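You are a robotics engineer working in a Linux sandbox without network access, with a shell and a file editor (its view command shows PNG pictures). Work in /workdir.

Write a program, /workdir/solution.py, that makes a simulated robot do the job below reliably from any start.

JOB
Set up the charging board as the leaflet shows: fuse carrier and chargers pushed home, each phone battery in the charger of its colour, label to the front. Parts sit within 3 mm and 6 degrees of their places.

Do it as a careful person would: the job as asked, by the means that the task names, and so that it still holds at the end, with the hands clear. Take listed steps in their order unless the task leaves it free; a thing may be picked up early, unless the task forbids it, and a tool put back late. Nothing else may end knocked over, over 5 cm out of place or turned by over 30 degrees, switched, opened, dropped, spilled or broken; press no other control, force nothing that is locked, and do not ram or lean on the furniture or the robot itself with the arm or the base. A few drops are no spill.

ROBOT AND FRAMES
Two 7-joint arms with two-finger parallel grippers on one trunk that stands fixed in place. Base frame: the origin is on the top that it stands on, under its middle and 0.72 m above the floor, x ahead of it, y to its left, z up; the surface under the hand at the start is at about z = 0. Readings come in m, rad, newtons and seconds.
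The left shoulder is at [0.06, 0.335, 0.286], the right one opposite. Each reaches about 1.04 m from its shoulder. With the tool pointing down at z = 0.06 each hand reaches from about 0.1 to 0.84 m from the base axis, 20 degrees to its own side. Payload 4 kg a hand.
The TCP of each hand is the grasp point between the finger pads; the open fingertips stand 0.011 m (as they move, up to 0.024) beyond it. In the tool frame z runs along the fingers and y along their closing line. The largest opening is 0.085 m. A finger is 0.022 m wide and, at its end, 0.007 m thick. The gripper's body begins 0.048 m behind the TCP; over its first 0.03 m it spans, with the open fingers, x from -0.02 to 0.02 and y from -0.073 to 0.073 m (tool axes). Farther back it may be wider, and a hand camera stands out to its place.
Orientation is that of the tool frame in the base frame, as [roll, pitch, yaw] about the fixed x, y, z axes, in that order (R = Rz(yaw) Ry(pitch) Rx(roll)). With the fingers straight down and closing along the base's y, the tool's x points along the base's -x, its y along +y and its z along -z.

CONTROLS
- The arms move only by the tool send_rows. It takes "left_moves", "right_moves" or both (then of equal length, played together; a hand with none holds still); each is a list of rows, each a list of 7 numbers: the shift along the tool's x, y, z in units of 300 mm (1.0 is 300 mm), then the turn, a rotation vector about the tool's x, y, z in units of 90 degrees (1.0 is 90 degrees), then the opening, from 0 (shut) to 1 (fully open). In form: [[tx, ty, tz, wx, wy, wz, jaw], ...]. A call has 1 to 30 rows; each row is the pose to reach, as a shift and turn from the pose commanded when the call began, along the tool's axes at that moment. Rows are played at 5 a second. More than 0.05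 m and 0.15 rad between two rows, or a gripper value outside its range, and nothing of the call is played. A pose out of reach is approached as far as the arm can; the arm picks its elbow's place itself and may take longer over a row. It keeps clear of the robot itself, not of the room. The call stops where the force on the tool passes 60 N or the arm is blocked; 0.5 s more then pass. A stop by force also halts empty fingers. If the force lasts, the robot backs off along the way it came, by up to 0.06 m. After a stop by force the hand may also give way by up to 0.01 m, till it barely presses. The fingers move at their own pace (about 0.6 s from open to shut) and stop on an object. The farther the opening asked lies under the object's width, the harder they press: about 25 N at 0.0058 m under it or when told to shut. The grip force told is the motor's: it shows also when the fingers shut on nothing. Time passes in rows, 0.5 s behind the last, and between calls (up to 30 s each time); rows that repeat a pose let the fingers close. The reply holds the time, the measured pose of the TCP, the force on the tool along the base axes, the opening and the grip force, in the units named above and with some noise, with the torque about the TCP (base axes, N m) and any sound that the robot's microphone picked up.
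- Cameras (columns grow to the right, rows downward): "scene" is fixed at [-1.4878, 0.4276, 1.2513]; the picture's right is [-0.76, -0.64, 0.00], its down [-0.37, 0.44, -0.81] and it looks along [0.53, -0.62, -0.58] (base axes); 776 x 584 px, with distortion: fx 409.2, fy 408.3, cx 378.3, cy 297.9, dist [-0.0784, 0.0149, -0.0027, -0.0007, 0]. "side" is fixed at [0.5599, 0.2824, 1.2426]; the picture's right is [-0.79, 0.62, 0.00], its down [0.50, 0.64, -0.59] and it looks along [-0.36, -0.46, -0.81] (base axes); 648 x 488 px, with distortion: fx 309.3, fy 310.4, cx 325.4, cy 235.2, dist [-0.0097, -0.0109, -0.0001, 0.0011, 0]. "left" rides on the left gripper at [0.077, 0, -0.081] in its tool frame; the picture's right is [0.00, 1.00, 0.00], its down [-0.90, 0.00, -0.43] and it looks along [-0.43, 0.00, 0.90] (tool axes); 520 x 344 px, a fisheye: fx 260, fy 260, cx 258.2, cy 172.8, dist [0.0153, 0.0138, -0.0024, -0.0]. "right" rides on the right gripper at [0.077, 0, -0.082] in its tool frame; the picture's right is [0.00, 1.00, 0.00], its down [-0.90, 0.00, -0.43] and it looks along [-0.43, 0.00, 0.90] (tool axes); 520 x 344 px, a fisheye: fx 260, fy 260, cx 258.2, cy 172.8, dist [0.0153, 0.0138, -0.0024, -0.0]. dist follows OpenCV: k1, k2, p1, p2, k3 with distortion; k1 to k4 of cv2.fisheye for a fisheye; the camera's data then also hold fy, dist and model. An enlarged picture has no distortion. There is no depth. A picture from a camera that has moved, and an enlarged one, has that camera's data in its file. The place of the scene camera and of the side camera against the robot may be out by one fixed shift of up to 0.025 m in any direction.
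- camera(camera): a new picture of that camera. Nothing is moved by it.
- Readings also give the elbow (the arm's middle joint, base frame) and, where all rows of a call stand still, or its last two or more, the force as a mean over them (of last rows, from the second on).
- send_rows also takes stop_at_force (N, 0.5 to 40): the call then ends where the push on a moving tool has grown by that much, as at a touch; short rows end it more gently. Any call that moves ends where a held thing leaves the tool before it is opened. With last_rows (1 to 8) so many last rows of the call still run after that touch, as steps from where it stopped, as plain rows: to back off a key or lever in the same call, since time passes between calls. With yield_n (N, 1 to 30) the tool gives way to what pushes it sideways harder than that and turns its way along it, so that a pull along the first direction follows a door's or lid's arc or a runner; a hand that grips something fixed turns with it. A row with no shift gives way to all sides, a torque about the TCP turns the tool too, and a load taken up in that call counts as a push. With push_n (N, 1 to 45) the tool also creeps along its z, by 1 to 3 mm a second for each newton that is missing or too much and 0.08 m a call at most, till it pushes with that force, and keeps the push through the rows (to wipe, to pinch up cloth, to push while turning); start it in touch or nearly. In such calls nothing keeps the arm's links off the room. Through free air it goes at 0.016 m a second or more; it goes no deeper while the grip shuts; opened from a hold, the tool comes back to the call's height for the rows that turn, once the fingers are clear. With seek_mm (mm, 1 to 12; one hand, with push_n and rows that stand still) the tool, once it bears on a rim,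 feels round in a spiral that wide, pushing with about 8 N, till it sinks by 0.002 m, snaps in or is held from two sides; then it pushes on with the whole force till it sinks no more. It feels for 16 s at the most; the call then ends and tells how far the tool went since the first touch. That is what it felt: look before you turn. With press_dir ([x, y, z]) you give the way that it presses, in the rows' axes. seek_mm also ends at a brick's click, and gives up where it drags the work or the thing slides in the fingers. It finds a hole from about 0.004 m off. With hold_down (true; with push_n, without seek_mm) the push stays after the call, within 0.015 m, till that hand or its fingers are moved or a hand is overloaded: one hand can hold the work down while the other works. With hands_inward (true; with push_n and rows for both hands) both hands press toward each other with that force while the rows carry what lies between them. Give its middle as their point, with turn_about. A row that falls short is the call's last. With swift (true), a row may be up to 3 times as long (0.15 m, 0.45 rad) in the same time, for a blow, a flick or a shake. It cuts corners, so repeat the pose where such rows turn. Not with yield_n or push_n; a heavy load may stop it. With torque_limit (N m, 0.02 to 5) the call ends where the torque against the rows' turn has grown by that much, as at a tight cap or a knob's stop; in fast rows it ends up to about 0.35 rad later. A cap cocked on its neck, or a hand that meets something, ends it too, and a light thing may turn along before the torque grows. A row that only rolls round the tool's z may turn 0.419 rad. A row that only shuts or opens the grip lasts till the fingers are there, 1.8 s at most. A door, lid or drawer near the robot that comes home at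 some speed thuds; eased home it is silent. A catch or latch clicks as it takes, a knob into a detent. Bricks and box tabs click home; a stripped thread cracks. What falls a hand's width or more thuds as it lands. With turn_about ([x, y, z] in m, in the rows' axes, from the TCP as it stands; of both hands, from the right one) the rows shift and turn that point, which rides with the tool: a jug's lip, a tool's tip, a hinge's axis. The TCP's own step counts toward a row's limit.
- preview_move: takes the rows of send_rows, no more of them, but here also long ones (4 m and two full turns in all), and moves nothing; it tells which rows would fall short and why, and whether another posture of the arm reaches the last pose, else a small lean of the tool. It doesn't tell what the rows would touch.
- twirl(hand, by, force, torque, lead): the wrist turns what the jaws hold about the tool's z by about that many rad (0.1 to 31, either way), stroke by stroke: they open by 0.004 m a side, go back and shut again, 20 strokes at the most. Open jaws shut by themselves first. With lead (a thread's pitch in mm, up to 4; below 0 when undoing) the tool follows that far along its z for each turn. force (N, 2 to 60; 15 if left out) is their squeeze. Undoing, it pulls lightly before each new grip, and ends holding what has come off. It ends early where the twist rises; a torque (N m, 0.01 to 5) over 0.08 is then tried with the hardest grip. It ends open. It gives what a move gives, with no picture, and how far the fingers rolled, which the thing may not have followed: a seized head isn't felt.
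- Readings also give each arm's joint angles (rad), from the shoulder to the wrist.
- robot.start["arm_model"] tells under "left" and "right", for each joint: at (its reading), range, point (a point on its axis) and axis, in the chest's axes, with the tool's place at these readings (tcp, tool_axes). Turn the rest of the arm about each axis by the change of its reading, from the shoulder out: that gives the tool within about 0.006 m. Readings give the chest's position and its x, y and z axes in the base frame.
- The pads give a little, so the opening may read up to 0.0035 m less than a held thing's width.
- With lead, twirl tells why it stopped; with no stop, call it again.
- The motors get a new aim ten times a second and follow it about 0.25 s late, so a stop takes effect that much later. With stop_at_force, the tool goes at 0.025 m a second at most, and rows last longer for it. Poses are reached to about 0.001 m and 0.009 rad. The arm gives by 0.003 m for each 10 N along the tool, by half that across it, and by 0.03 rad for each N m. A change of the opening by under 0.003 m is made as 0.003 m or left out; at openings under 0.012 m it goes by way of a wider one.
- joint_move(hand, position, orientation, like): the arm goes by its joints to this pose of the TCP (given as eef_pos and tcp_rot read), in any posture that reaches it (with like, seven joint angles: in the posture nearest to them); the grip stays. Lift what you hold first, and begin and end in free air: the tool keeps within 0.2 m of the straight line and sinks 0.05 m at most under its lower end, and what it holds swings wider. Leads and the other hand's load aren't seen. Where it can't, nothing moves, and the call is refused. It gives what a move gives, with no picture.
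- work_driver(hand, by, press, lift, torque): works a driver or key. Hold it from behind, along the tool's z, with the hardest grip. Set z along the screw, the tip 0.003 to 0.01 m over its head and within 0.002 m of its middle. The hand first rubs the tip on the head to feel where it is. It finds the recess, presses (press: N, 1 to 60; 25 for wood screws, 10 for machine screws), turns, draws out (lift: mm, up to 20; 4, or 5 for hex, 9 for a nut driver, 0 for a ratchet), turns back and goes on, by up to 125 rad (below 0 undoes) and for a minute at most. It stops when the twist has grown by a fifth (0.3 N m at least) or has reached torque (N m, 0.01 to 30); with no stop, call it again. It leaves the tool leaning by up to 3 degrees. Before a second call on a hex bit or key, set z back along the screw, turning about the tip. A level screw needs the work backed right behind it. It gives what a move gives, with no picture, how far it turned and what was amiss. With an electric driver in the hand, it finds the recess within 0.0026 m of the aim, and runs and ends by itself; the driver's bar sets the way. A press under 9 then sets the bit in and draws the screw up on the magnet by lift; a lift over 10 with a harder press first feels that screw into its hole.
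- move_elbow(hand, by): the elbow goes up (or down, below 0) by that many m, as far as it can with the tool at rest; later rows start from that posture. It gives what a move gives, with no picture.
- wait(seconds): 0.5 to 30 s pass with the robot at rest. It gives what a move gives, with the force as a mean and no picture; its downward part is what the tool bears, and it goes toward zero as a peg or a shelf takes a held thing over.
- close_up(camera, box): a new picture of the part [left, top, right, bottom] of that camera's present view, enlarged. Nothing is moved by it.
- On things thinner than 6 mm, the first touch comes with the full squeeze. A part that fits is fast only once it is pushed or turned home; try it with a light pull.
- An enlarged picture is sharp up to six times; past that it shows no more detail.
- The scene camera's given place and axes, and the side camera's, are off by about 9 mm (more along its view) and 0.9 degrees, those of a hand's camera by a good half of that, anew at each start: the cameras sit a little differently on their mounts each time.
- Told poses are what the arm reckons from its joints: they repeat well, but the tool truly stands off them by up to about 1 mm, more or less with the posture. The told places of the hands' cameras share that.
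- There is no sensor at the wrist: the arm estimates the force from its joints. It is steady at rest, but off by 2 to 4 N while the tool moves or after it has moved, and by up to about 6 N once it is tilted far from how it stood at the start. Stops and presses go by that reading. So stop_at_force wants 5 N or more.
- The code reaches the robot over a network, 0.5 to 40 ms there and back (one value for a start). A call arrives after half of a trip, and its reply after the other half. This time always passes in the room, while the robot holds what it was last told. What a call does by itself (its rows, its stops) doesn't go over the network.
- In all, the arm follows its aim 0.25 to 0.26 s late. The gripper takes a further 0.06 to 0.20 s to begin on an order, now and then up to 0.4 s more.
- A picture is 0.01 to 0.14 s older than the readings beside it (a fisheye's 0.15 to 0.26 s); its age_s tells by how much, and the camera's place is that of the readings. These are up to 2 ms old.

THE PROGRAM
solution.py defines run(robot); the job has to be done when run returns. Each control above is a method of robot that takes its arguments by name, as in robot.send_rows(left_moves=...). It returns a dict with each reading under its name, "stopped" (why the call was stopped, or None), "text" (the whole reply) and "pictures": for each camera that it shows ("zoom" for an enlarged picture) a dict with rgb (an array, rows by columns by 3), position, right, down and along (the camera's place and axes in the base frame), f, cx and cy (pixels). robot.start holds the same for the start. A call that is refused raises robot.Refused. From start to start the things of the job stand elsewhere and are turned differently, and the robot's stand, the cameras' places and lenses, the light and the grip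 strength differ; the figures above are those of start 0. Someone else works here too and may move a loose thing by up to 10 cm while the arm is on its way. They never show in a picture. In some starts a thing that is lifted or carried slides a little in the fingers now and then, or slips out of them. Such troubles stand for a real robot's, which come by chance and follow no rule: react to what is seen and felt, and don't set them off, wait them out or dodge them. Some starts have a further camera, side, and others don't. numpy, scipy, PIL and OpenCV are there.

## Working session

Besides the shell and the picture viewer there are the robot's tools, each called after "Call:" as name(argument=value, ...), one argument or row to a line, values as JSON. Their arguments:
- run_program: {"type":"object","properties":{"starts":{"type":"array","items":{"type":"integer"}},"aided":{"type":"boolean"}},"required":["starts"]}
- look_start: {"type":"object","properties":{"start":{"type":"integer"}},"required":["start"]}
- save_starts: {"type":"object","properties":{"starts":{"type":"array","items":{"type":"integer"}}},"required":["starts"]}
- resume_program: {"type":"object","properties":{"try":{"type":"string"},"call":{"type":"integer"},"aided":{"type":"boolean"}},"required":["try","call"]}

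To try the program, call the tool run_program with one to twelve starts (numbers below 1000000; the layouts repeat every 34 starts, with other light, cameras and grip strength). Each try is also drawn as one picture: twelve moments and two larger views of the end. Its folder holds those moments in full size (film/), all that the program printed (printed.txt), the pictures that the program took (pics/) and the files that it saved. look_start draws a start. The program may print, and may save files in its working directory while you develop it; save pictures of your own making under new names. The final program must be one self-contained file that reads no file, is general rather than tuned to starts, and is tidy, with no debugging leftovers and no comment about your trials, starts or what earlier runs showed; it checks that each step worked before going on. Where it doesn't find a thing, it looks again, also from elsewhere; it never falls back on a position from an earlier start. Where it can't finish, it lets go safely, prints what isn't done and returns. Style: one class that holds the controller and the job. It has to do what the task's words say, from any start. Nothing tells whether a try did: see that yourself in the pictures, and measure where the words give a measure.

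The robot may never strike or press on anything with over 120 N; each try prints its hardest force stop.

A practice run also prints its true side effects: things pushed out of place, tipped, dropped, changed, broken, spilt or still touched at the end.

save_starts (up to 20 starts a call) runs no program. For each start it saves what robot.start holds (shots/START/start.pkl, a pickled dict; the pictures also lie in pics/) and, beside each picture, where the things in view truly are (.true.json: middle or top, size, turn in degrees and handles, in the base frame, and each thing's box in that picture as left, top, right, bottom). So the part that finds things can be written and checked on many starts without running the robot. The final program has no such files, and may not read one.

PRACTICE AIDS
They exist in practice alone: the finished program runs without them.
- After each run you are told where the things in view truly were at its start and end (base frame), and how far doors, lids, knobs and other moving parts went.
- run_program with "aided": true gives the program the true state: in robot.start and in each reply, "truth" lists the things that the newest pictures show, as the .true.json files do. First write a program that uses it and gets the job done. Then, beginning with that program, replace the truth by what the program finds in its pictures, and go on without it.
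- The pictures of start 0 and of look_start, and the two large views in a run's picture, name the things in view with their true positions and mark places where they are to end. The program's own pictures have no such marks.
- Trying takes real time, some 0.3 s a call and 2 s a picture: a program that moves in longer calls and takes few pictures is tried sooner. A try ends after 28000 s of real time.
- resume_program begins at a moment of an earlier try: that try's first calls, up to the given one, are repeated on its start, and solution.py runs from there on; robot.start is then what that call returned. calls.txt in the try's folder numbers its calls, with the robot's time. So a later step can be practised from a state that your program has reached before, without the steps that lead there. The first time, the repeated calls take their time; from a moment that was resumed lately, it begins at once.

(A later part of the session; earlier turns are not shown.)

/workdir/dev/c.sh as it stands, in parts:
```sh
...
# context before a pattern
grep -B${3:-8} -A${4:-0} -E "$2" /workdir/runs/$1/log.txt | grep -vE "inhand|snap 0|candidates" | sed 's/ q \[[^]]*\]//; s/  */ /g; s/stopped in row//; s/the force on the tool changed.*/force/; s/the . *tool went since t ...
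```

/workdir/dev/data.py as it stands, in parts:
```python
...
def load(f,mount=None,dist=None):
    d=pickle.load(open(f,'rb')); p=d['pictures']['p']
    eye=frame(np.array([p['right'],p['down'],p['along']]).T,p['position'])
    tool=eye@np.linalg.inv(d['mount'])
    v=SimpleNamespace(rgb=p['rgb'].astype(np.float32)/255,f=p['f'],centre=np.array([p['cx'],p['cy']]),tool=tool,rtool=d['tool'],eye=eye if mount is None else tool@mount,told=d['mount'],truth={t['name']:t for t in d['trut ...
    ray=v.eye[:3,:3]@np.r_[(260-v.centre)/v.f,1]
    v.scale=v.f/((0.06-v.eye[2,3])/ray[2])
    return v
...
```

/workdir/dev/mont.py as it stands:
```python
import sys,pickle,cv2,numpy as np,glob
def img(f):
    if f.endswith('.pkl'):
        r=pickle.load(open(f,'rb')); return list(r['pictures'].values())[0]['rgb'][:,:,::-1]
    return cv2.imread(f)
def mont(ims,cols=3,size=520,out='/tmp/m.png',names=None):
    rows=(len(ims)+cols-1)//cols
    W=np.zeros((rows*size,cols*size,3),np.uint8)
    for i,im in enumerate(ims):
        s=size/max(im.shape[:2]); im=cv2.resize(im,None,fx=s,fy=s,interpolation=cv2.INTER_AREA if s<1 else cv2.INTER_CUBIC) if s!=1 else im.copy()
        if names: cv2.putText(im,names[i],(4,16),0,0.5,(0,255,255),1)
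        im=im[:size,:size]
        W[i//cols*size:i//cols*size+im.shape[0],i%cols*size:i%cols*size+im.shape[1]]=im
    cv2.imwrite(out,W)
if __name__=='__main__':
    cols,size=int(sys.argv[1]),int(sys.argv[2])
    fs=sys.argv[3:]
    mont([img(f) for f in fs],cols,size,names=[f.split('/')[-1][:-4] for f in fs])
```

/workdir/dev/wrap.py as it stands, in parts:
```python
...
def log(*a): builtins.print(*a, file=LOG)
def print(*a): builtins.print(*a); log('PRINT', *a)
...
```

Call:
run_program(
  starts=[34,36,39,41,42,51,53,55],
  aided=true,
)

```text
start 34: the program ran to its end; ended at 813 s after 682 calls; force stops 0; side effects: none; picture: runs/027_start34/film.png
truly, at the start (base frame, m): red phone battery middle [0.322, -0.351, 0.039], turned -90.0 degrees; yellow phone battery middle [0.322, -0.195, 0.039], turned -90.0 degrees; green phone battery middle [0.322, -0.403, 0.039], turned -90.0 degrees; blue phone battery middle [0.322, -0.247, 0.039], turned -90.0 degrees; orange phone battery middle [0.322, -0.299, 0.039], turned -90.0 degrees; fuse carrier middle [0.459, -0.344, 0.02], turned -173.0 degrees; red charger middle [0.322, 0.195, 0.044], turned -90.0 degrees; yellow charger middle [0.322, 0.055, 0.044], turned -90.0 degrees; green charger middle [0.322, 0.335, 0.044], turned -90.0 degrees; blue charger middle [0.322, 0.125, 0.044], turned -90.0 degrees; orange charger middle [0.322, 0.265, 0.044], turned -90.0 degrees; charging strip middle [0.458, -0.03, 0.037], turned -90.0 degrees; glue tube middle [0.63, 0.25, 0.042], turned -90.0 degrees; grey work mat middle [0.38, -0.03, 0.019], turned -90.0 degrees; paste jar middle [0.63, 0.34, 0.036], turned -90.0 degrees; charging leaflet middle [0.675, -0.03, 0.133], turned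 -90.0 degrees
truly, at the end (base frame, m): red phone battery middle [0.468, 0.122, 0.111], turned -90.0 degrees; yellow phone battery middle [0.468, 0.056, 0.111], turned -90.0 degrees; green phone battery middle [0.468, -0.01, 0.111], turned -90.0 degrees; blue phone battery middle [0.468, -0.077, 0.111], turned -90.0 degrees; orange phone battery middle [0.468, -0.142, 0.111], turned -90.0 degrees; fuse carrier middle [0.46, -0.196, 0.061], turned -90.0 degrees; red charger middle [0.46, 0.122, 0.069], turned -90.0 degrees; yellow charger middle [0.46, 0.056, 0.069], turned -90.0 degrees; green charger middle [0.46, -0.01, 0.069], turned -90.0 degrees; blue charger middle [0.46, -0.076, 0.069], turned -90.0 degrees; orange charger middle [0.46, -0.142, 0.069], turned -90.0 degrees; blue cloth middle [0.273, 0.469, 0.021], its own corners [[0.346, 0.557, 0.001], [0.238, 0.537, 0.001], [0.216, 0.378, 0.001], [0.391, 0.474, 0.015]], 22% lying open; paste jar middle [0.63, 0.34, 0.036], turned -90.0 degrees; glue tube middle [0.63, 0.25, 0.042], turned -90.0 degrees; service tray middle [0.62, 0.56, 0.015], turned -90.0 degrees; contact spray can middle [0.735, 0.363, 0.062], turned -90.0 degrees
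The charging board is set up.

start 36: the program ran to its end; ended at 698 s after 624 calls; force stops 0; side effects: none; picture: runs/027_start36/film.png
truly, at the start (base frame, m): red phone battery middle [0.322, -0.351, 0.039], turned -90.0 degrees; yellow phone battery middle [0.322, -0.195, 0.039], turned -90.0 degrees; green phone battery middle [0.322, -0.403, 0.039], turned -90.0 degrees; blue phone battery middle [0.322, -0.247, 0.039], turned -90.0 degrees; orange phone battery middle [0.322, -0.299, 0.039], turned -90.0 degrees; fuse carrier middle [0.44, -0.36, 0.03], turned -90.0 degrees; red charger middle [0.322, 0.195, 0.044], turned -90.0 degrees; yellow charger middle [0.322, 0.055, 0.044], turned -90.0 degrees; green charger middle [0.322, 0.335, 0.044], turned -90.0 degrees; blue charger middle [0.322, 0.125, 0.044], turned -90.0 degrees; orange charger middle [0.322, 0.265, 0.044], turned -90.0 degrees; charging strip middle [0.458, -0.03, 0.037], turned -90.0 degrees; grey work mat middle [0.38, -0.03, 0.019], turned -90.0 degrees; charging leaflet middle [0.674, -0.067, 0.133], turned -89.0 degrees; glue tube middle [0.63, 0.25, 0.042], turned -90.0 degrees
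truly, at the end (base frame, m): red phone battery middle [0.468, 0.122, 0.111], turned -90.0 degrees; yellow phone battery middle [0.467, 0.056, 0.111], turned -90.0 degrees; green phone battery middle [0.468, -0.01, 0.111], turned -91.0 degrees; blue phone battery middle [0.468, -0.076, 0.111], turned -90.0 degrees; orange phone battery middle [0.468, -0.143, 0.111], turned -90.0 degrees; fuse carrier middle [0.46, -0.196, 0.061], turned -90.0 degrees; red charger middle [0.459, 0.122, 0.069], turned -90.0 degrees; yellow charger middle [0.459, 0.056, 0.069], turned -90.0 degrees; green charger middle [0.46, -0.01, 0.069], turned -90.0 degrees; blue charger middle [0.46, -0.076, 0.069], turned -90.0 degrees; orange charger middle [0.46, -0.142, 0.069], turned -90.0 degrees; blue cloth middle [0.273, 0.469, 0.021], its own corners [[0.346, 0.557, 0.001], [0.238, 0.537, 0.001], [0.216, 0.378, 0.001], [0.391, 0.474, 0.015]], 22% lying open; paste jar middle [0.63, 0.34, 0.036], turned -90.0 degrees; glue tube middle [0.63, 0.25, 0.042], turned -90.0 degrees; service tray middle [0.62, 0.56, 0.015], turned -90.0 degrees; contact spray can middle [0.735, 0.363, 0.062], turned -90.0 degrees
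The charging board is set up.

start 39: the program ran to its end; ended at 711 s after 626 calls; force stops 0; side effects: none; picture: runs/027_start39/film.png
truly, at the start (base frame, m): red phone battery middle [0.322, -0.351, 0.039], turned -90.0 degrees; yellow phone battery middle [0.322, -0.195, 0.039], turned -90.0 degrees; green phone battery middle [0.322, -0.403, 0.039], turned -90.0 degrees; blue phone battery middle [0.322, -0.247, 0.039], turned -90.0 degrees; orange phone battery middle [0.322, -0.299, 0.039], turned -90.0 degrees; fuse carrier middle [0.44, -0.36, 0.03], turned -90.0 degrees; red charger middle [0.322, 0.195, 0.044], turned -90.0 degrees; yellow charger middle [0.316, 0.035, 0.044], turned -84.0 degrees; green charger middle [0.322, 0.335, 0.044], turned -90.0 degrees; blue charger middle [0.322, 0.125, 0.044], turned -90.0 degrees; orange charger middle [0.322, 0.265, 0.044], turned -90.0 degrees; charging strip middle [0.458, -0.03, 0.037], turned -90.0 degrees; glue tube middle [0.63, 0.25, 0.042], turned -90.0 degrees; charging leaflet middle [0.668, -0.039, 0.133], turned -88.0 degrees; grey work mat middle [0.38, -0.03, 0.019], turned -90.0 degrees; paste jar middle [0.63, 0.34, 0.036], turned -90.0 degrees
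truly, at the end (base frame, m): red phone battery middle [0.468, 0.122, 0.111], turned -90.0 degrees; yellow phone battery middle [0.468, 0.056, 0.111], turned -90.0 degrees; green phone battery middle [0.468, -0.011, 0.111], turned -90.0 degrees; blue phone battery middle [0.468, -0.076, 0.111], turned -90.0 degrees; orange phone battery middle [0.468, -0.143, 0.111], turned -91.0 degrees; fuse carrier middle [0.46, -0.196, 0.061], turned -90.0 degrees; red charger middle [0.46, 0.122, 0.069], turned -90.0 degrees; yellow charger middle [0.46, 0.056, 0.069], turned -90.0 degrees; green charger middle [0.46, -0.01, 0.069], turned -90.0 degrees; blue charger middle [0.46, -0.076, 0.069], turned -90.0 degrees; orange charger middle [0.46, -0.142, 0.069], turned -90.0 degrees; blue cloth middle [0.273, 0.469, 0.021], its own corners [[0.346, 0.557, 0.001], [0.238, 0.537, 0.001], [0.216, 0.378, 0.001], [0.391, 0.474, 0.015]], 22% lying open; paste jar middle [0.63, 0.34, 0.036], turned -90.0 degrees; glue tube middle [0.63, 0.25, 0.042], turned -90.0 degrees; service tray middle [0.62, 0.56, 0.015], turned -90.0 degrees; contact spray can middle [0.735, 0.363, 0.062], turned -90.0 degrees
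The charging board is set up.

start 41: the program ran to its end; ended at 740 s after 659 calls; force stops 0; side effects: none; picture: runs/027_start41/film.png
truly, at the start (base frame, m): red phone battery middle [0.322, -0.351, 0.039], turned -90.0 degrees; yellow phone battery middle [0.322, -0.195, 0.039], turned -90.0 degrees; green phone battery middle [0.322, -0.403, 0.039], turned -90.0 degrees; blue phone battery middle [0.322, -0.247, 0.039], turned -90.0 degrees; orange phone battery middle [0.322, -0.299, 0.039], turned -90.0 degrees; fuse carrier middle [0.44, -0.36, 0.03], turned -90.0 degrees; red charger middle [0.322, 0.195, 0.044], turned -90.0 degrees; yellow charger middle [0.335, 0.044, 0.043], turned 142.0 degrees; green charger middle [0.322, 0.335, 0.044], turned -90.0 degrees; blue charger middle [0.322, 0.125, 0.044], turned -90.0 degrees; orange charger middle [0.322, 0.265, 0.044], turned -90.0 degrees; charging strip middle [0.458, -0.03, 0.037], turned -90.0 degrees; grey work mat middle [0.38, -0.03, 0.019], turned -90.0 degrees; charging leaflet middle [0.675, -0.03, 0.133], turned -90.0 degrees; glue tube middle [0.63, 0.25, 0.042], turned -90.0 degrees
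truly, at the end (base frame, m): red phone battery middle [0.468, 0.122, 0.111], turned -90.0 degrees; yellow phone battery middle [0.468, 0.056, 0.111], turned -90.0 degrees; green phone battery middle [0.468, -0.011, 0.111], turned -90.0 degrees; blue phone battery middle [0.468, -0.076, 0.111], turned -90.0 degrees; orange phone battery middle [0.468, -0.143, 0.111], turned -90.0 degrees; fuse carrier middle [0.46, -0.197, 0.061], turned -90.0 degrees; red charger middle [0.46, 0.121, 0.069], turned -90.0 degrees; yellow charger middle [0.46, 0.055, 0.069], turned -90.0 degrees; green charger middle [0.46, -0.011, 0.069], turned -90.0 degrees; blue charger middle [0.46, -0.077, 0.069], turned -90.0 degrees; orange charger middle [0.46, -0.143, 0.069], turned -90.0 degrees; blue cloth middle [0.273, 0.469, 0.021], its own corners [[0.346, 0.557, 0.001], [0.238, 0.537, 0.001], [0.216, 0.378, 0.001], [0.391, 0.474, 0.015]], 22% lying open; paste jar middle [0.63, 0.34, 0.036], turned -90.0 degrees; glue tube middle [0.63, 0.25, 0.042], turned -90.0 degrees; service tray middle [0.62, 0.56, 0.015], turned -90.0 degrees; contact spray can middle [0.735, 0.363, 0.062], turned -90.0 degrees
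orange charger: it is no longer where it was; looking again
The charging board is set up.

start 42: the program ran to its end; ended at 706 s after 643 calls; force stops 0; side effects: none; picture: runs/027_start42/film.png
truly, at the start (base frame, m): red phone battery middle [0.322, -0.351, 0.039], turned -90.0 degrees; yellow phone battery middle [0.322, -0.195, 0.039], turned -90.0 degrees; green phone battery middle [0.322, -0.403, 0.039], turned -90.0 degrees; blue phone battery middle [0.322, -0.247, 0.039], turned -90.0 degrees; orange phone battery middle [0.322, -0.299, 0.039], turned -90.0 degrees; fuse carrier middle [0.44, -0.36, 0.03], turned -90.0 degrees; red charger middle [0.322, 0.195, 0.044], turned -90.0 degrees; yellow charger middle [0.322, 0.055, 0.044], turned -90.0 degrees; green charger middle [0.322, 0.335, 0.044], turned -90.0 degrees; blue charger middle [0.322, 0.125, 0.044], turned -90.0 degrees; orange charger middle [0.322, 0.265, 0.044], turned -90.0 degrees; charging strip middle [0.458, -0.03, 0.037], turned -90.0 degrees; grey work mat middle [0.38, -0.03, 0.019], turned -90.0 degrees; charging leaflet middle [0.669, -0.042, 0.133], turned -89.0 degrees; glue tube middle [0.63, 0.25, 0.042], turned -90.0 degrees; paste jar middle [0.63, 0.34, 0.036], turned -90.0 degrees
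truly, at the end (base frame, m): red phone battery middle [0.468, 0.121, 0.111], turned -90.0 degrees; yellow phone battery middle [0.468, 0.055, 0.111], turned -90.0 degrees; green phone battery middle [0.468, -0.011, 0.111], turned -90.0 degrees; blue phone battery middle [0.468, -0.076, 0.111], turned -90.0 degrees; orange phone battery middle [0.468, -0.142, 0.111], turned -90.0 degrees; fuse carrier middle [0.46, -0.197, 0.061], turned -90.0 degrees; red charger middle [0.46, 0.121, 0.069], turned -90.0 degrees; yellow charger middle [0.46, 0.055, 0.069], turned -90.0 degrees; green charger middle [0.46, -0.011, 0.069], turned -90.0 degrees; blue charger middle [0.46, -0.077, 0.069], turned -90.0 degrees; orange charger middle [0.46, -0.143, 0.069], turned -90.0 degrees; blue cloth middle [0.273, 0.469, 0.021], its own corners [[0.346, 0.557, 0.001], [0.238, 0.537, 0.001], [0.216, 0.378, 0.001], [0.391, 0.474, 0.015]], 22% lying open; paste jar middle [0.63, 0.34, 0.036], turned -90.0 degrees; glue tube middle [0.63, 0.25, 0.042], turned -90.0 degrees; service tray middle [0.62, 0.56, 0.015], turned -90.0 degrees; contact spray can middle [0.735, 0.363, 0.062], turned -90.0 degrees
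The charging board is set up.

start 51: the program ran to its end; ended at 681 s after 623 calls; force stops 0; side effects: none; picture: runs/027_start51/film.png
truly, at the start (base frame, m): red phone battery middle [0.322, -0.351, 0.039], turned -90.0 degrees; yellow phone battery middle [0.322, -0.195, 0.039], turned -90.0 degrees; green phone battery middle [0.322, -0.403, 0.039], turned -90.0 degrees; blue phone battery middle [0.322, -0.247, 0.039], turned -90.0 degrees; orange phone battery middle [0.322, -0.299, 0.039], turned -90.0 degrees; fuse carrier middle [0.44, -0.36, 0.03], turned -90.0 degrees; red charger middle [0.322, 0.195, 0.044], turned -90.0 degrees; yellow charger middle [0.322, 0.055, 0.044], turned -90.0 degrees; green charger middle [0.322, 0.335, 0.044], turned -90.0 degrees; blue charger middle [0.322, 0.125, 0.044], turned -90.0 degrees; orange charger middle [0.322, 0.265, 0.044], turned -90.0 degrees; charging strip middle [0.458, -0.03, 0.037], turned -90.0 degrees; grey work mat middle [0.38, -0.03, 0.019], turned -90.0 degrees; glue tube middle [0.63, 0.25, 0.042], turned -90.0 degrees; charging leaflet middle [0.664, -0.062, 0.133], turned -90.0 degrees; paste jar middle [0.63, 0.34, 0.036], turned -90.0 degrees
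truly, at the end (base frame, m): red phone battery middle [0.468, 0.122, 0.111], turned -90.0 degrees; yellow phone battery middle [0.468, 0.056, 0.111], turned -90.0 degrees; green phone battery middle [0.468, -0.01, 0.111], turned -91.0 degrees; blue phone battery middle [0.468, -0.076, 0.111], turned -90.0 degrees; orange phone battery middle [0.468, -0.142, 0.111], turned -90.0 degrees; fuse carrier middle [0.46, -0.196, 0.061], turned -90.0 degrees; red charger middle [0.46, 0.122, 0.069], turned -90.0 degrees; yellow charger middle [0.46, 0.056, 0.069], turned -90.0 degrees; green charger middle [0.46, -0.01, 0.069], turned -90.0 degrees; blue charger middle [0.46, -0.076, 0.069], turned -90.0 degrees; orange charger middle [0.46, -0.142, 0.069], turned -90.0 degrees; blue cloth middle [0.273, 0.469, 0.021], its own corners [[0.346, 0.557, 0.001], [0.238, 0.537, 0.001], [0.216, 0.378, 0.001], [0.391, 0.474, 0.015]], 22% lying open; paste jar middle [0.63, 0.34, 0.036], turned -90.0 degrees; glue tube middle [0.63, 0.25, 0.042], turned -90.0 degrees; service tray middle [0.62, 0.56, 0.015], turned -90.0 degrees; contact spray can middle [0.735, 0.363, 0.062], turned -90.0 degrees
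The charging board is set up.

start 53: the program ran to its end; ended at 670 s after 622 calls; force stops 0; side effects: none; picture: runs/027_start53/film.png
truly, at the start (base frame, m): red phone battery middle [0.322, -0.351, 0.039], turned -90.0 degrees; yellow phone battery middle [0.322, -0.195, 0.039], turned -90.0 degrees; green phone battery middle [0.322, -0.403, 0.039], turned -90.0 degrees; blue phone battery middle [0.322, -0.247, 0.039], turned -90.0 degrees; orange phone battery middle [0.322, -0.299, 0.039], turned -90.0 degrees; fuse carrier middle [0.44, -0.36, 0.03], turned -90.0 degrees; red charger middle [0.322, 0.195, 0.044], turned -90.0 degrees; yellow charger middle [0.308, 0.031, 0.043], turned -53.0 degrees; green charger middle [0.322, 0.335, 0.044], turned -90.0 degrees; blue charger middle [0.322, 0.125, 0.044], turned -90.0 degrees; orange charger middle [0.322, 0.265, 0.044], turned -90.0 degrees; charging strip middle [0.458, -0.03, 0.037], turned -90.0 degrees; grey work mat middle [0.38, -0.03, 0.019], turned -90.0 degrees; charging leaflet middle [0.675, -0.057, 0.133], turned -91.0 degrees; glue tube middle [0.63, 0.25, 0.042], turned -90.0 degrees; paste jar middle [0.63, 0.34, 0.036], turned -90.0 degrees
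truly, at the end (base frame, m): red phone battery middle [0.468, 0.122, 0.111], turned -90.0 degrees; yellow phone battery middle [0.468, 0.056, 0.111], turned -90.0 degrees; green phone battery middle [0.468, -0.01, 0.111], turned -90.0 degrees; blue phone battery middle [0.468, -0.076, 0.111], turned -90.0 degrees; orange phone battery middle [0.468, -0.142, 0.111], turned -90.0 degrees; fuse carrier middle [0.46, -0.196, 0.061], turned -91.0 degrees; red charger middle [0.46, 0.122, 0.069], turned -90.0 degrees; yellow charger middle [0.46, 0.056, 0.069], turned -90.0 degrees; green charger middle [0.46, -0.01, 0.069], turned -90.0 degrees; blue charger middle [0.46, -0.076, 0.069], turned -90.0 degrees; orange charger middle [0.46, -0.142, 0.069], turned -90.0 degrees; blue cloth middle [0.273, 0.469, 0.021], its own corners [[0.346, 0.557, 0.001], [0.238, 0.537, 0.001], [0.216, 0.378, 0.001], [0.391, 0.474, 0.015]], 22% lying open; paste jar middle [0.63, 0.34, 0.036], turned -90.0 degrees; glue tube middle [0.63, 0.25, 0.042], turned -90.0 degrees; service tray middle [0.62, 0.56, 0.015], turned -90.0 degrees; contact spray can middle [0.735, 0.363, 0.062], turned -90.0 degrees
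The charging board is set up.

start 55: the program ran to its end; ended at 898 s after 785 calls; force stops 0; side effects: sv glue tipped; sv glue was pushed out of place; picture: runs/027_start55/film.png
truly, at the start (base frame, m): red phone battery middle [0.322, -0.351, 0.039], turned -90.0 degrees; yellow phone battery middle [0.322, -0.195, 0.039], turned -90.0 degrees; green phone battery middle [0.322, -0.403, 0.039], turned -90.0 degrees; blue phone battery middle [0.322, -0.247, 0.039], turned -90.0 degrees; orange phone battery middle [0.322, -0.299, 0.039], turned -90.0 degrees; fuse carrier middle [0.44, -0.36, 0.03], turned -90.0 degrees; red charger middle [0.322, 0.195, 0.044], turned -90.0 degrees; yellow charger middle [0.322, 0.055, 0.044], turned -90.0 degrees; green charger middle [0.322, 0.335, 0.044], turned -90.0 degrees; blue charger middle [0.322, 0.125, 0.044], turned -90.0 degrees; orange charger middle [0.322, 0.265, 0.044], turned -90.0 degrees; charging strip middle [0.458, -0.03, 0.037], turned -90.0 degrees; grey work mat middle [0.38, -0.03, 0.019], turned -90.0 degrees; charging leaflet middle [0.675, -0.03, 0.133], turned -90.0 degrees; glue tube middle [0.63, 0.25, 0.042], turned -90.0 degrees
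truly, at the end (base frame, m): red phone battery middle [0.468, 0.122, 0.111], turned -90.0 degrees; yellow phone battery middle [0.468, 0.055, 0.111], turned -90.0 degrees; green phone battery middle [0.468, -0.011, 0.111], turned -91.0 degrees; blue phone battery middle [0.468, -0.076, 0.111], turned -90.0 degrees; orange phone battery middle [0.468, -0.143, 0.111], turned -90.0 degrees; fuse carrier middle [0.46, -0.197, 0.061], turned -90.0 degrees; red charger middle [0.46, 0.121, 0.069], turned -90.0 degrees; yellow charger middle [0.46, 0.055, 0.069], turned -90.0 degrees; green charger middle [0.46, -0.011, 0.069], turned -90.0 degrees; blue charger middle [0.46, -0.077, 0.069], turned -90.0 degrees; orange charger middle [0.46, -0.143, 0.069], turned -90.0 degrees; blue cloth middle [0.273, 0.469, 0.021], its own corners [[0.346, 0.557, 0.001], [0.238, 0.537, 0.001], [0.216, 0.378, 0.001], [0.391, 0.474, 0.015]], 22% lying open; paste jar middle [0.63, 0.34, 0.036], turned -90.0 degrees; glue tube middle [0.67, 0.245, 0.022], turned -97.0 degrees; service tray middle [0.62, 0.56, 0.015], turned -90.0 degrees; contact spray can middle [0.735, 0.363, 0.062], turned -90.0 degrees
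yellow charger: it slipped out of the fingers; looking again
green charger: it slipped out of the fingers; looking again
green charger: it slipped out of the fingers; looking again
The charging board is set up.
```

```bash
cd /workdir; awk '/DONE blue charger/{f=1} f{print} /DONE green charger/{exit}' runs/027_start55/log.txt | grep -vE "inhand|snap 0|candidates" | sed 's/ q \[[^]]*\]//; s/  */ /g; s/stopped in row//; s/the force on the tool changed.*/force/' | cut -c1-190 | head -120
```

```text
 fit 7.4s DONE blue charger offset [ 0.9 -0.4 -0.8][-0. 0.1 -0.1] TRUE [460. -77. 69.] yaw 0.0 tilt 0
 .411 445.7 12 l [331.2 263.5 144.9] F [-0.6, 1.1, -0.2] w85.2 el0.68 
 .415 448.3 5 l [289.4 397.9 145.7] F [-0.4, 3.4, 0.9] w85.2 el0.68 
 recognise green charger [84, 85] [323.3 334.2 46.9] 0.72 [323.6 334.4 46.5][ 0.2 0. -0. ]
 inspect 3.2s green charger True [323.6 334.4 46.5][ 0.2 0. -0. ] c[323.6 334.4 42. ] TRUE [322. 335. 44.] yaw 0.0 tilt 0
 plan 0.5s green charger left cost 3.0 open 54.0 rest False grip [-0. 0. 18.5][180. 0. 180.] target [460.1 -11.3 72.5][ 0. 0. -0.1]
 .419 454.5 4 l [323.5 332.9 133.4] F [-0.6, 1.7, -1.3] w54.0 el0.67 
 .420 455.4 2 l [323.5 334.2 108. ] F [-1.7, 0.6, -1.3] w54.0 el0.66 
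 remeasure 0.0s green charger True 0.83 [323.6 334.2 46.6][ 0.2 0. -0. ] c[323.6 334.2 42.1] TRUE [322. 335. 44.] yaw 0.0 tilt 0
 .423 459.0 6 l [323.2 334.6 65.1] F [0.0, 1.8, -1.0] w54.0 el0.64 {'stop_at_force': 8} 
 .424 460.6 1 l [323.3 334.4 65.5] F [0.6, 1.7, -1.4] w46.0 el0.64 
 .425 462.0 4 l [324.2 334.2 85.1] F [-0.6, 1.9, -2.0] w46.0 el0.65 
 pick 0.1s [-0.3 0. 18.9][180. 0. 180.]
 .426 463.3 4 l [323.3 333.3 174.8] F [-1.5, 1.5, -0.8] w0.0 el0.68 [' 4 (left hand): the held thing left the tool; the commanded pose is now the measured one']
 insert FAILED RuntimeError('it slipped out of the fingers')
PRINT green charger: it slipped out of the fingers; looking again
 let_go 0.0s 
 .428 465.6 8 l [446.7 124.9 175.8] F [-0.9, 2.8, -1.8] w85.2 el0.62 
 .429 466.6 2 l [447.1 125.7 171.1] F [-1.0, 0.9, -1.7] w85.2 el0.62 
 .433 469.2 5 l [448.2 -14.7 171.2] F [-2.3, 2.0, -0.7] w85.2 el0.58 
 recognise yellow charger [87, 88] [460.7 54.9 71.8] 0.70 [460.9 54.5 72. ][ 0.2 -0.4 0. ]
 inspect 3.1s yellow charger True [460.9 54.5 72. ][ 0.2 -0.4 0. ] c[460.9 54.5 67.5] TRUE [460. 55. 69.] yaw 0.0 tilt 0
 check_strip 3.1s [461. -11.5 61.5][0. 0. 0.]
 .437 475.7 9 l [317.5 244.8 163.6] F [-0.8, 1.3, -2.0] w85.2 el0.69 
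 .441 478.6 6 l [270.6 404.5 163.3] F [-0.2, 2.4, -0.6] w85.2 el0.69 
 recognise green charger [89, 90] [323.3 333.3 31.5] 0.18 [329.6 349.2 42.8][ 0. -13.9 -179.4]
 recognise green charger [89, 90] [325.3 347.3 51.5] 0.70 [327.7 348. 50.8][-14.8 -4.3 -3.9]
 inspect 6.6s green charger True [327.7 348. 50.8][-14.8 -4.3 -3.9] c[327.9 346.9 46.4] TRUE [327. 347. 48.] yaw -5.0 tilt 15
 plan 0.5s green charger left cost 3.6 open 54.0 rest False grip [ 5.6 0. 16.6][180. -15. 180.] target [461. -11.5 72.5][0. 0. 0.]
 .444 488.1 4 l [270.5 404.2 262.6] F [-1.4, 2.3, -1.4] w54.0 el0.68 
 .445 504.3 JM l [329.2 367. 263. ] F [-1.2, 2.5, -0.9] w54.0 el0.70 
 .446 505.9 5 l [329.3 367.1 123.7] F [-0.9, 1.5, -1.6] w54.0 el0.67 
 remeasure 0.0s green charger True 0.79 [327.2 347.8 50.7][-14.8 -4.4 -3.9] c[327.4 346.6 46.4] TRUE [327. 347. 48.] yaw -5.0 tilt 15
 .449 510.1 7 l [331.1 351.8 66.8] F [-0.7, 0.7, -0.4] w54.0 el0.64 {'stop_at_force': 8} 
 .450 511.5 1 l [331. 351.9 67.1] F [-0.3, 2.6, 0.7] w46.0 el0.64 
 .451 512.8 4 l [330.6 356.9 86. ] F [0.7, 0.7, -1.1] w46.0 el0.66 
 pick 0.1s [ 4.8 0. 16.7][180. -15. 180.]
 .452 514.2 4 l [330.2 356.8 173.2] F [-0.8, 2.2, -1.3] w46.0 el0.69 
 .453 515.5 4 l [330.7 357.1 262.7] F [-0.8, 1.2, -0.7] w46.0 el0.70 
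 .454 522.4 JM l [442.4 236.7 276.4] F [-0.9, 2.2, -2.4] w0.0 el0.70 ['heard: thud', 'stopped (left hand): the held thing left the tool; the commanded pose is now the measured one']
 insert FAILED RuntimeError('it slipped out of the fingers')
PRINT green charger: it slipped out of the fingers; looking again
 let_go 0.0s 
 .455 523.8 2 l [442.2 236.4 292.4] F [-2.4, 2.6, -0.9] w85.2 el0.70 
 .456 533.9 JM l [447.4 124.7 292.2] F [-1.5, 1.5, -1.0] w85.2 el0.67 
 .457 535.5 5 l [447.5 124.4 171.7] F [-0.2, 1.9, -1.7] w85.2 el0.64 
 .461 538.1 5 l [446.9 -15.7 170.9] F [0.7, 1.1, -1.3] w85.2 el0.61 
 recognise yellow charger [92, 93] [460.9 54.5 72.5] 0.66 [461. 54.5 72.1][ 0.3 -0.3 0.1]
 inspect 3.0s yellow charger True [461. 54.5 72.1][ 0.3 -0.3 0.1] c[461. 54.5 67.6] TRUE [460. 55. 69.] yaw 0.0 tilt 0
 check_strip 3.0s [461.1 -11.5 61.5][0. 0. 0.1]
 .465 543.9 6 l [416.4 153.1 164. ] F [-1.5, 1.4, -1.4] w85.2 el0.66 
 .469 546.8 6 l [408.4 318.7 163.7] F [-0.2, 2.7, -1.7] w85.2 el0.68 
 recognise green charger [94, 95] [442.4 236.7 31.5] 0.01 [445. 223.3 43.3][ -1.5 -14.5 -90.6]
 inspect 3.5s green charger False None c TRUE [603. 231. 39.] yaw 170.0 tilt 61
 .473 552.9 5 l [379.6 298.7 163.7] F [-1.4, 1.6, -2.7] w85.2 el0.69 
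 .477 555.8 6 l [451.1 149.9 163. ] F [-1.7, 2.4, 0.0] w85.2 el0.65 
 recognise green charger [96, 97] [442.4 236.7 31.5] 0.01 [438.8 223.9 40.6][ 0. 62.6 -90.4]
 inspect 2.9s green charger False None c TRUE [603. 231. 39.] yaw 170.0 tilt 61
 .481 562.7 8 l [317. 380.3 221.3] F [1.2, 2.5, 1.0] w85.2 el0.70 
 .485 565.4 5 l [316.5 240. 221.1] F [-0.6, 3.9, -1.2] w85.2 el0.70 
 .489 568.0 5 l [316.7 99.7 220. ] F [-0.6, 1.2, -1.1] w85.2 el0.68 
 .493 571.5 9 l [400.1 380.4 300.2] F [-2.1, 1.2, -0.8] w85.2 el0.69 
 .495 573.5 5 r [ 316.8 -380. 220. ] F [0.7, -1.1, 0.8] w85.2 el0.70 
 .499 576.2 5 r [ 316.7 -239.8 220.6] F [0.3, -2.0, 0.1] w85.2 el0.70 
 .503 578.8 5 r [316.3 -99.1 219.8] F [0.7, -0.7, 0.2] w85.2 el0.68 
 .507 582.9 9 r [ 399.7 -380.4 300.6] F [0.1, 1.1, 0.1] w85.2 el0.70 
 .509 584.9 7 l [572.6 303.9 163.2] F [-0.6, 1.1, -1.2] w85.2 el0.58 
 .513 587.6 5 l [576.5 154.9 163.3] F [-1.8, 3.0, -1.7] w85.2 el0.57 
 recognise green charger [104, 105] [595. 230. 51.5] 0.65 [600.1 230.5 39.9][ -0.3 60.6 169.6]
 inspect 3.0s green charger True [600.1 230.5 39.9][ -0.3 60.6 169.6] c[604. 229.8 37.7] TRUE [603. 231. 39.] yaw 170.0 tilt 61
 search 3.9s 
 plan 0.4s green charger left cost 8.9 open 55.9 rest False grip [-3.7 0. 37.1][180. 30. 180.] target [461.1 -11.5 72.5][0. 0. 0.1]
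 .517 597.6 25 l [592. 228.4 148.7] F [-0.8, 3.1, -2.4] w56.4 el0.66 
 .518 598.5 2 l [593.5 232.1 147.7] F [-0.1, 1.0, 0.1] w56.4 el0.66 
 .519 599.6 3 l [592.4 231.6 102.3] F [-0.8, 0.8, -2.9] w56.4 el0.64 
 remeasure 0.0s green charger True 0.81 [600.1 230.6 39.9][ 0.1 60.6 169.9] c[604. 229.9 37.7] TRUE [603. 231. 39.] yaw 170.0 tilt 61
 .522 603.4 6 l [570.3 235.4 61.2] F [-0.8, 1.9, -0.7] w56.4 el0.62 {'stop_at_force': 8} 
 .523 605.0 1 l [570.3 235.5 61.2] F [0.0, 1.3, -0.4] w42.0 el0.62 
 .524 606.4 4 l [580. 233.9 78.1] F [0.1, 3.0, -3.0] w42.0 el0.63 
 pick 0.1s [-3.8 0. 36.8][180. 30. 180.]
 .525 607.7 4 l [580.7 234.4 194. ] F [0.5, 1.2, -1.1] w42.0 el0.68 
 .527 613.3 25 l [462. -1.5 193.7] F [-1.1, 0.8, -1.3] w42.0 el0.67 
 .528 614.2 2 l [456.8 -11.9 194.1] F [-1.7, 1.8, -2.9] w42.0 el0.66 
 check_grip 0.1s grip [-4.6 0.4 37.4][-180. 30.2 179.8] c[461.5 -12.3 152.3] TRUE [460. -11. 154.] yaw 0.0 tilt 1
 check_seat 0.0s True home [460.6 -11.9 72.5][0. 0. 0.1]
 .531 619.6 10 l [456.9 -10.7 118.5] F [0.4, 0.0, -5.0] w42.0 el0.64 {'stop_at_force': 8} [" 10 (left hand): force
 .532 620.7 1 l [455.9 -11.1 120.8] F [-0.3, 1.5, -3.3] w56.0 el0.64 
 .533 621.7 2 l [456. -10.5 160.8] F [0.1, 3.4, -1.8] w56.0 el0.65 
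 insert 0.2s 
 .535 623.4 6 l [447.9 58.7 180.4] F [0.0, 1.4, -0.6] w85.2 el0.64 
 .539 626.1 5 l [448. -81.2 180.5] F [-1.0, 3.0, -2.2] w85.2 el0.59 
 recognise green charger [108, 109] [461.5 -11.2 81.1] 0.61 [460.6 -11.4 81.6][-0.4 -0.3 0. ]
 inspect 3.0s green charger True [460.6 -11.4 81.6][-0.4 -0.3 0. ] c[460.6 -11.4 77.1] TRUE [460. -11. 79.] yaw 0.0 tilt 1
 .543 631.5 4 l [468.4 -10.9 142.8] F [-0.9, 0.7, -1.5] w0.0 el0.60 
 .544 632.5 2 l [468.4 -11.3 140.3] F [-1.3, 0.8, -1.4] w0.0 el0.59 
 .545 634.0 4 l [468.4 -12. 131.4] F [-1.0, 0.2, -0.9] w0.0 el0.59 {'stop_at_force': 8} [" 4 (left hand): force
 .546 636.1 8 l [469.1 -13.1 126.2] F [-1.9, 5.2, 36.1] w0.0 el0.59 {'push_n': 36.0} 
 .547 637.1 2 l [466.1 -10.1 143. ] F [0.6, 1.2, -1.3] w0.0 el0.60 
 press 0.0s 
 .548 638.0 2 l [465.8 -9.9 155.9] F [0.3, 0.0, -1.6] w0.0 el0.60 
 .550 639.2 3 l [447.1 59.6 180.8] F [-0.3, 1.9, 0.1] w85.2 el0.64 
 .554 641.9 5 l [446.8 -81.8 181.4] F [-0.7, 1.2, -0.5] w85.2 el0.59 
 recognise green charger [110, 111] [460.6 -11.4 81.6] 0.57 [461.3 -11.2 76.4][-0.8 0.6 0. ]
 inspect 3.5s green charger True [461.3 -11.2 76.4][-0.8 0.6 0. ] c[461.2 -11.2 71.9] TRUE [460. -10. 73.] yaw 0.0 tilt 1
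 .558 647.8 4 l [469.6 -10.1 138.1] F [-0.4, 0.9, 0.1] w0.0 el0.59 
 .559 648.7 2 l [469.8 -10.8 134.8] F [0.9, 1.5, -1.9] w0.0 el0.59 
 .560 650.3 4 l [469.9 -11.5 125.9] F [0.2, 1.3, 0.7] w0.0 el0.59 {'stop_at_force': 8} [" 4 (left hand): force
 .561 652.4 8 l [468.7 -11.3 121.7] F [-7.1, 4.8, 37.4] w0.0 el0.59 {'push_n': 36.0} ['heard: snap']
 .562 653.4 2 l [467.2 -8.9 137.9] F [1.1, 1.2, -1.3] w0.0 el0.59 
 press 0.0s 
 .563 654.3 2 l [467.8 -9.2 150.9] F [-0.1, 1.7, -2.4] w0.0 el0.60 
 .565 655.5 3 l [447.1 59. 175.6] F [1.0, 2.0, -1.7] w85.2 el0.63 
 .569 658.1 5 l [447.6 -80.9 175.4] F [-1.7, 1.5, 0.2] w85.2 el0.58 
 recognise green charger [112, 113] [461.3 -11.2 76.4] 0.60 [461. -11.7 71.7][-0. 0.2 0. ]
 inspect 3.1s green charger True [461. -11.7 71.7][-0. 0.2 0. ] c[461. -11.7 67.2] TRUE [460. -11. 69.] yaw 0.0 tilt 0
 fit 37.7s DONE green charger offset [ 0.4 0.2 -0.8][-0. 0.2 -0. ] TRUE [460. -11. 69.] yaw 0.0 tilt 0
```

View /workdir/runs/027_start55/film.png

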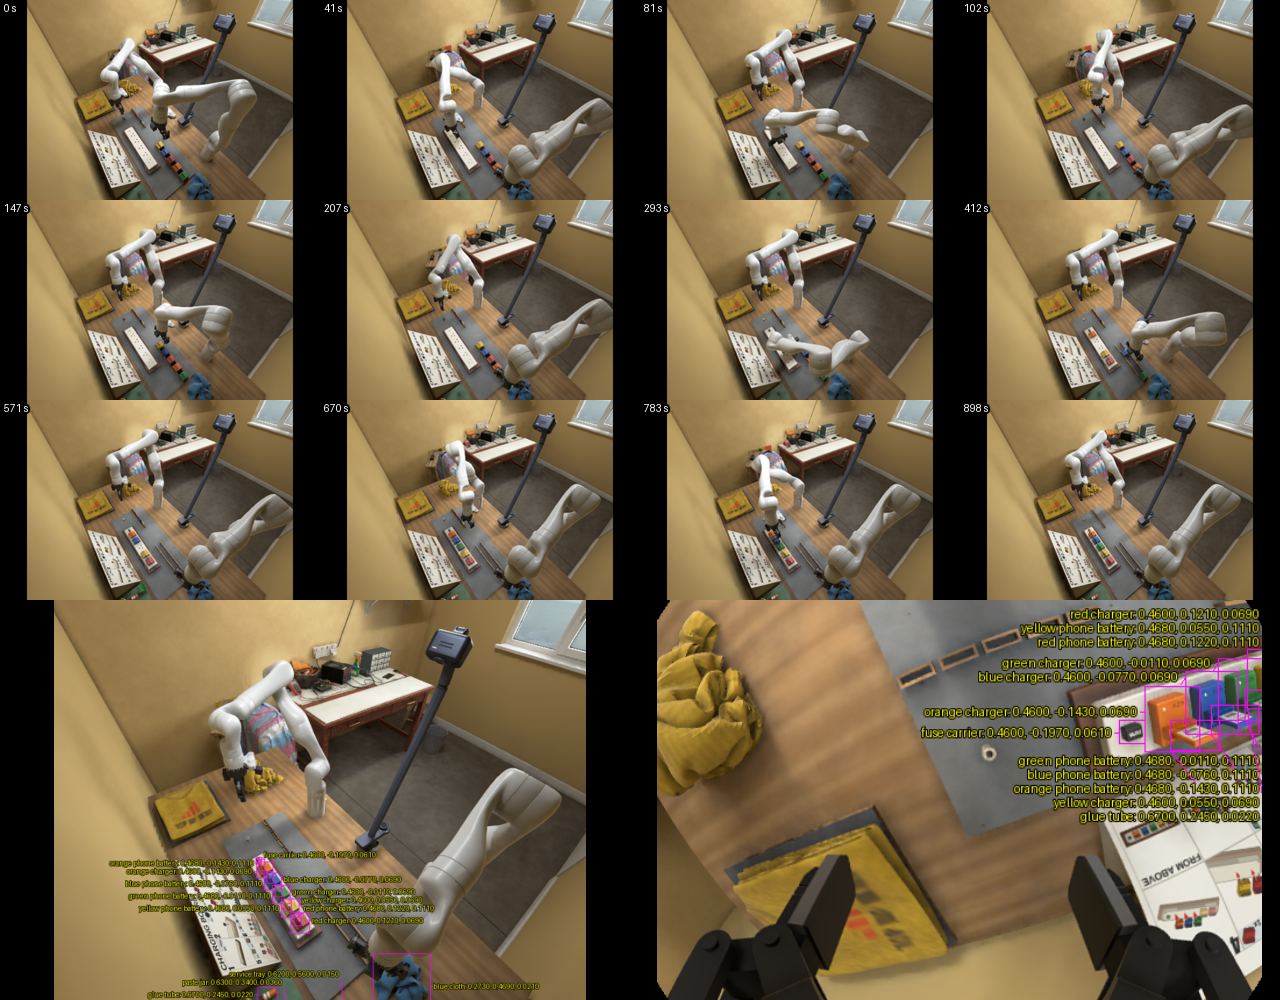

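```bash
cd /workdir && python3 dev/off.py 027_start55 3 420 98 99 104; python3 - <<'EOF'
import pickle
for n in (86,91,94,95,96,97,98,99,104):
    d=pickle.load(open(f'/workdir/runs/027_start55/v{n:03d}.pkl','rb')); t=d['truth'].get('glue tube'); print(n,t and (t['centre'],t.get('tilt')))
EOF
```

```text
86 ([0.63, 0.25, 0.042], 0)
91 ([0.63, 0.25, 0.042], 0)
94 ([0.67, 0.245, 0.022], 90)
95 ([0.67, 0.245, 0.022], 90)
96 ([0.67, 0.245, 0.022], 90)
97 ([0.67, 0.245, 0.022], 90)
98 ([0.67, 0.245, 0.022], 90)
99 ([0.67, 0.245, 0.022], 90)
104 ([0.67, 0.245, 0.022], 90)
```

View /tmp/m.png

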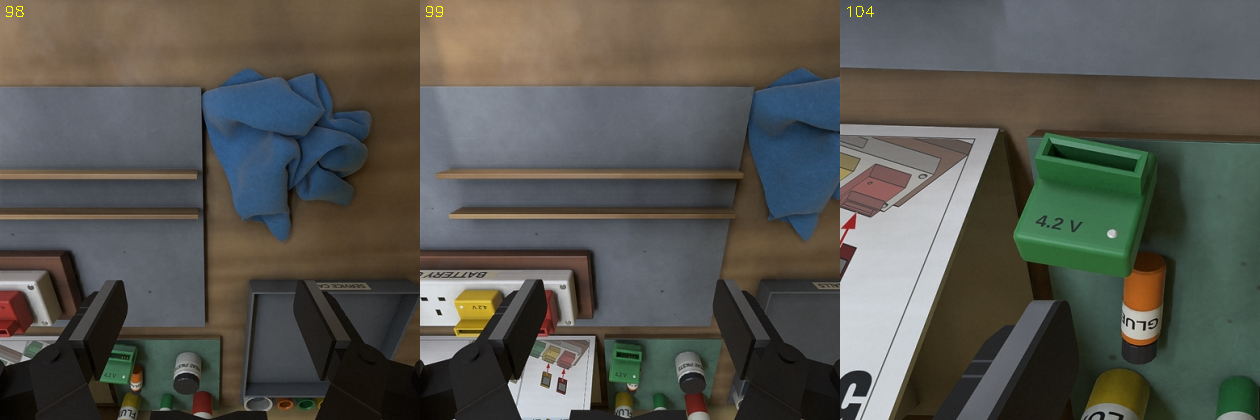

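```bash
cd /workdir && python3 - <<'EOF'
import glob,re
for d in sorted(glob.glob('/workdir/runs/02[0-9]*/log.txt')):
    held=None; out=[]; name=None; tops={}
    for l in open(d):
        l=l.strip()
        if l.startswith('plan') and 'cost' in l: name=' '.join(l.split()[2:4])[:12]
        if l.startswith('pick') and 'FAILED' not in l: held=name
        if l.startswith(('insert','lay_down','let_go','PRINT')): held=None
        if held and ' JM ' in l: out.append(held)
    if out: print(d.split('/')[-2],out)
EOF
grep -n "strain\|twist" dev/main.py
```

```text
020_start1 ['fuse carrier']
020_start11 ['fuse carrier']
020_start13 ['fuse carrier']
020_start3 ['fuse carrier']
021_start11 ['fuse carrier']
021_start15 ['fuse carrier', 'fuse carrier']
022_start10 ['fuse carrier']
022_start12 ['fuse carrier']
022_start18 ['fuse carrier']
022_start4 ['fuse carrier']
023_start23 ['orange charg']
024_start24 ['red charger', 'blue phone', 'blue phone']
024_start27 ['blue phone']
024_start33 ['fuse carrier', 'fuse carrier']
024_start5 ['green phone']
026_start28 ['fuse carrier']
026_start32 ['orange charg', 'blue phone', 'blue phone', 'blue phone']
026_start33 ['orange phone', 'orange phone', 'blue phone', 'green phone', 'yellow phone', 'yellow phone']
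027_start34 ['fuse carrier', 'fuse carrier']
027_start55 ['green charge']
104:def twist(start, goal):
182:def strain(hand, tools):
787:        wrist = self.state[f'{self.hand}_joint angles'][6] + SIDES[self.hand] * twist(start, goal)
999:        at_start = ([pinch.cost for pinch in options] + strain(hand, pose @ tools)
1001:        costs = np.array([at_start + added + strain(hand, target @ tools) for target, added in targets])
```

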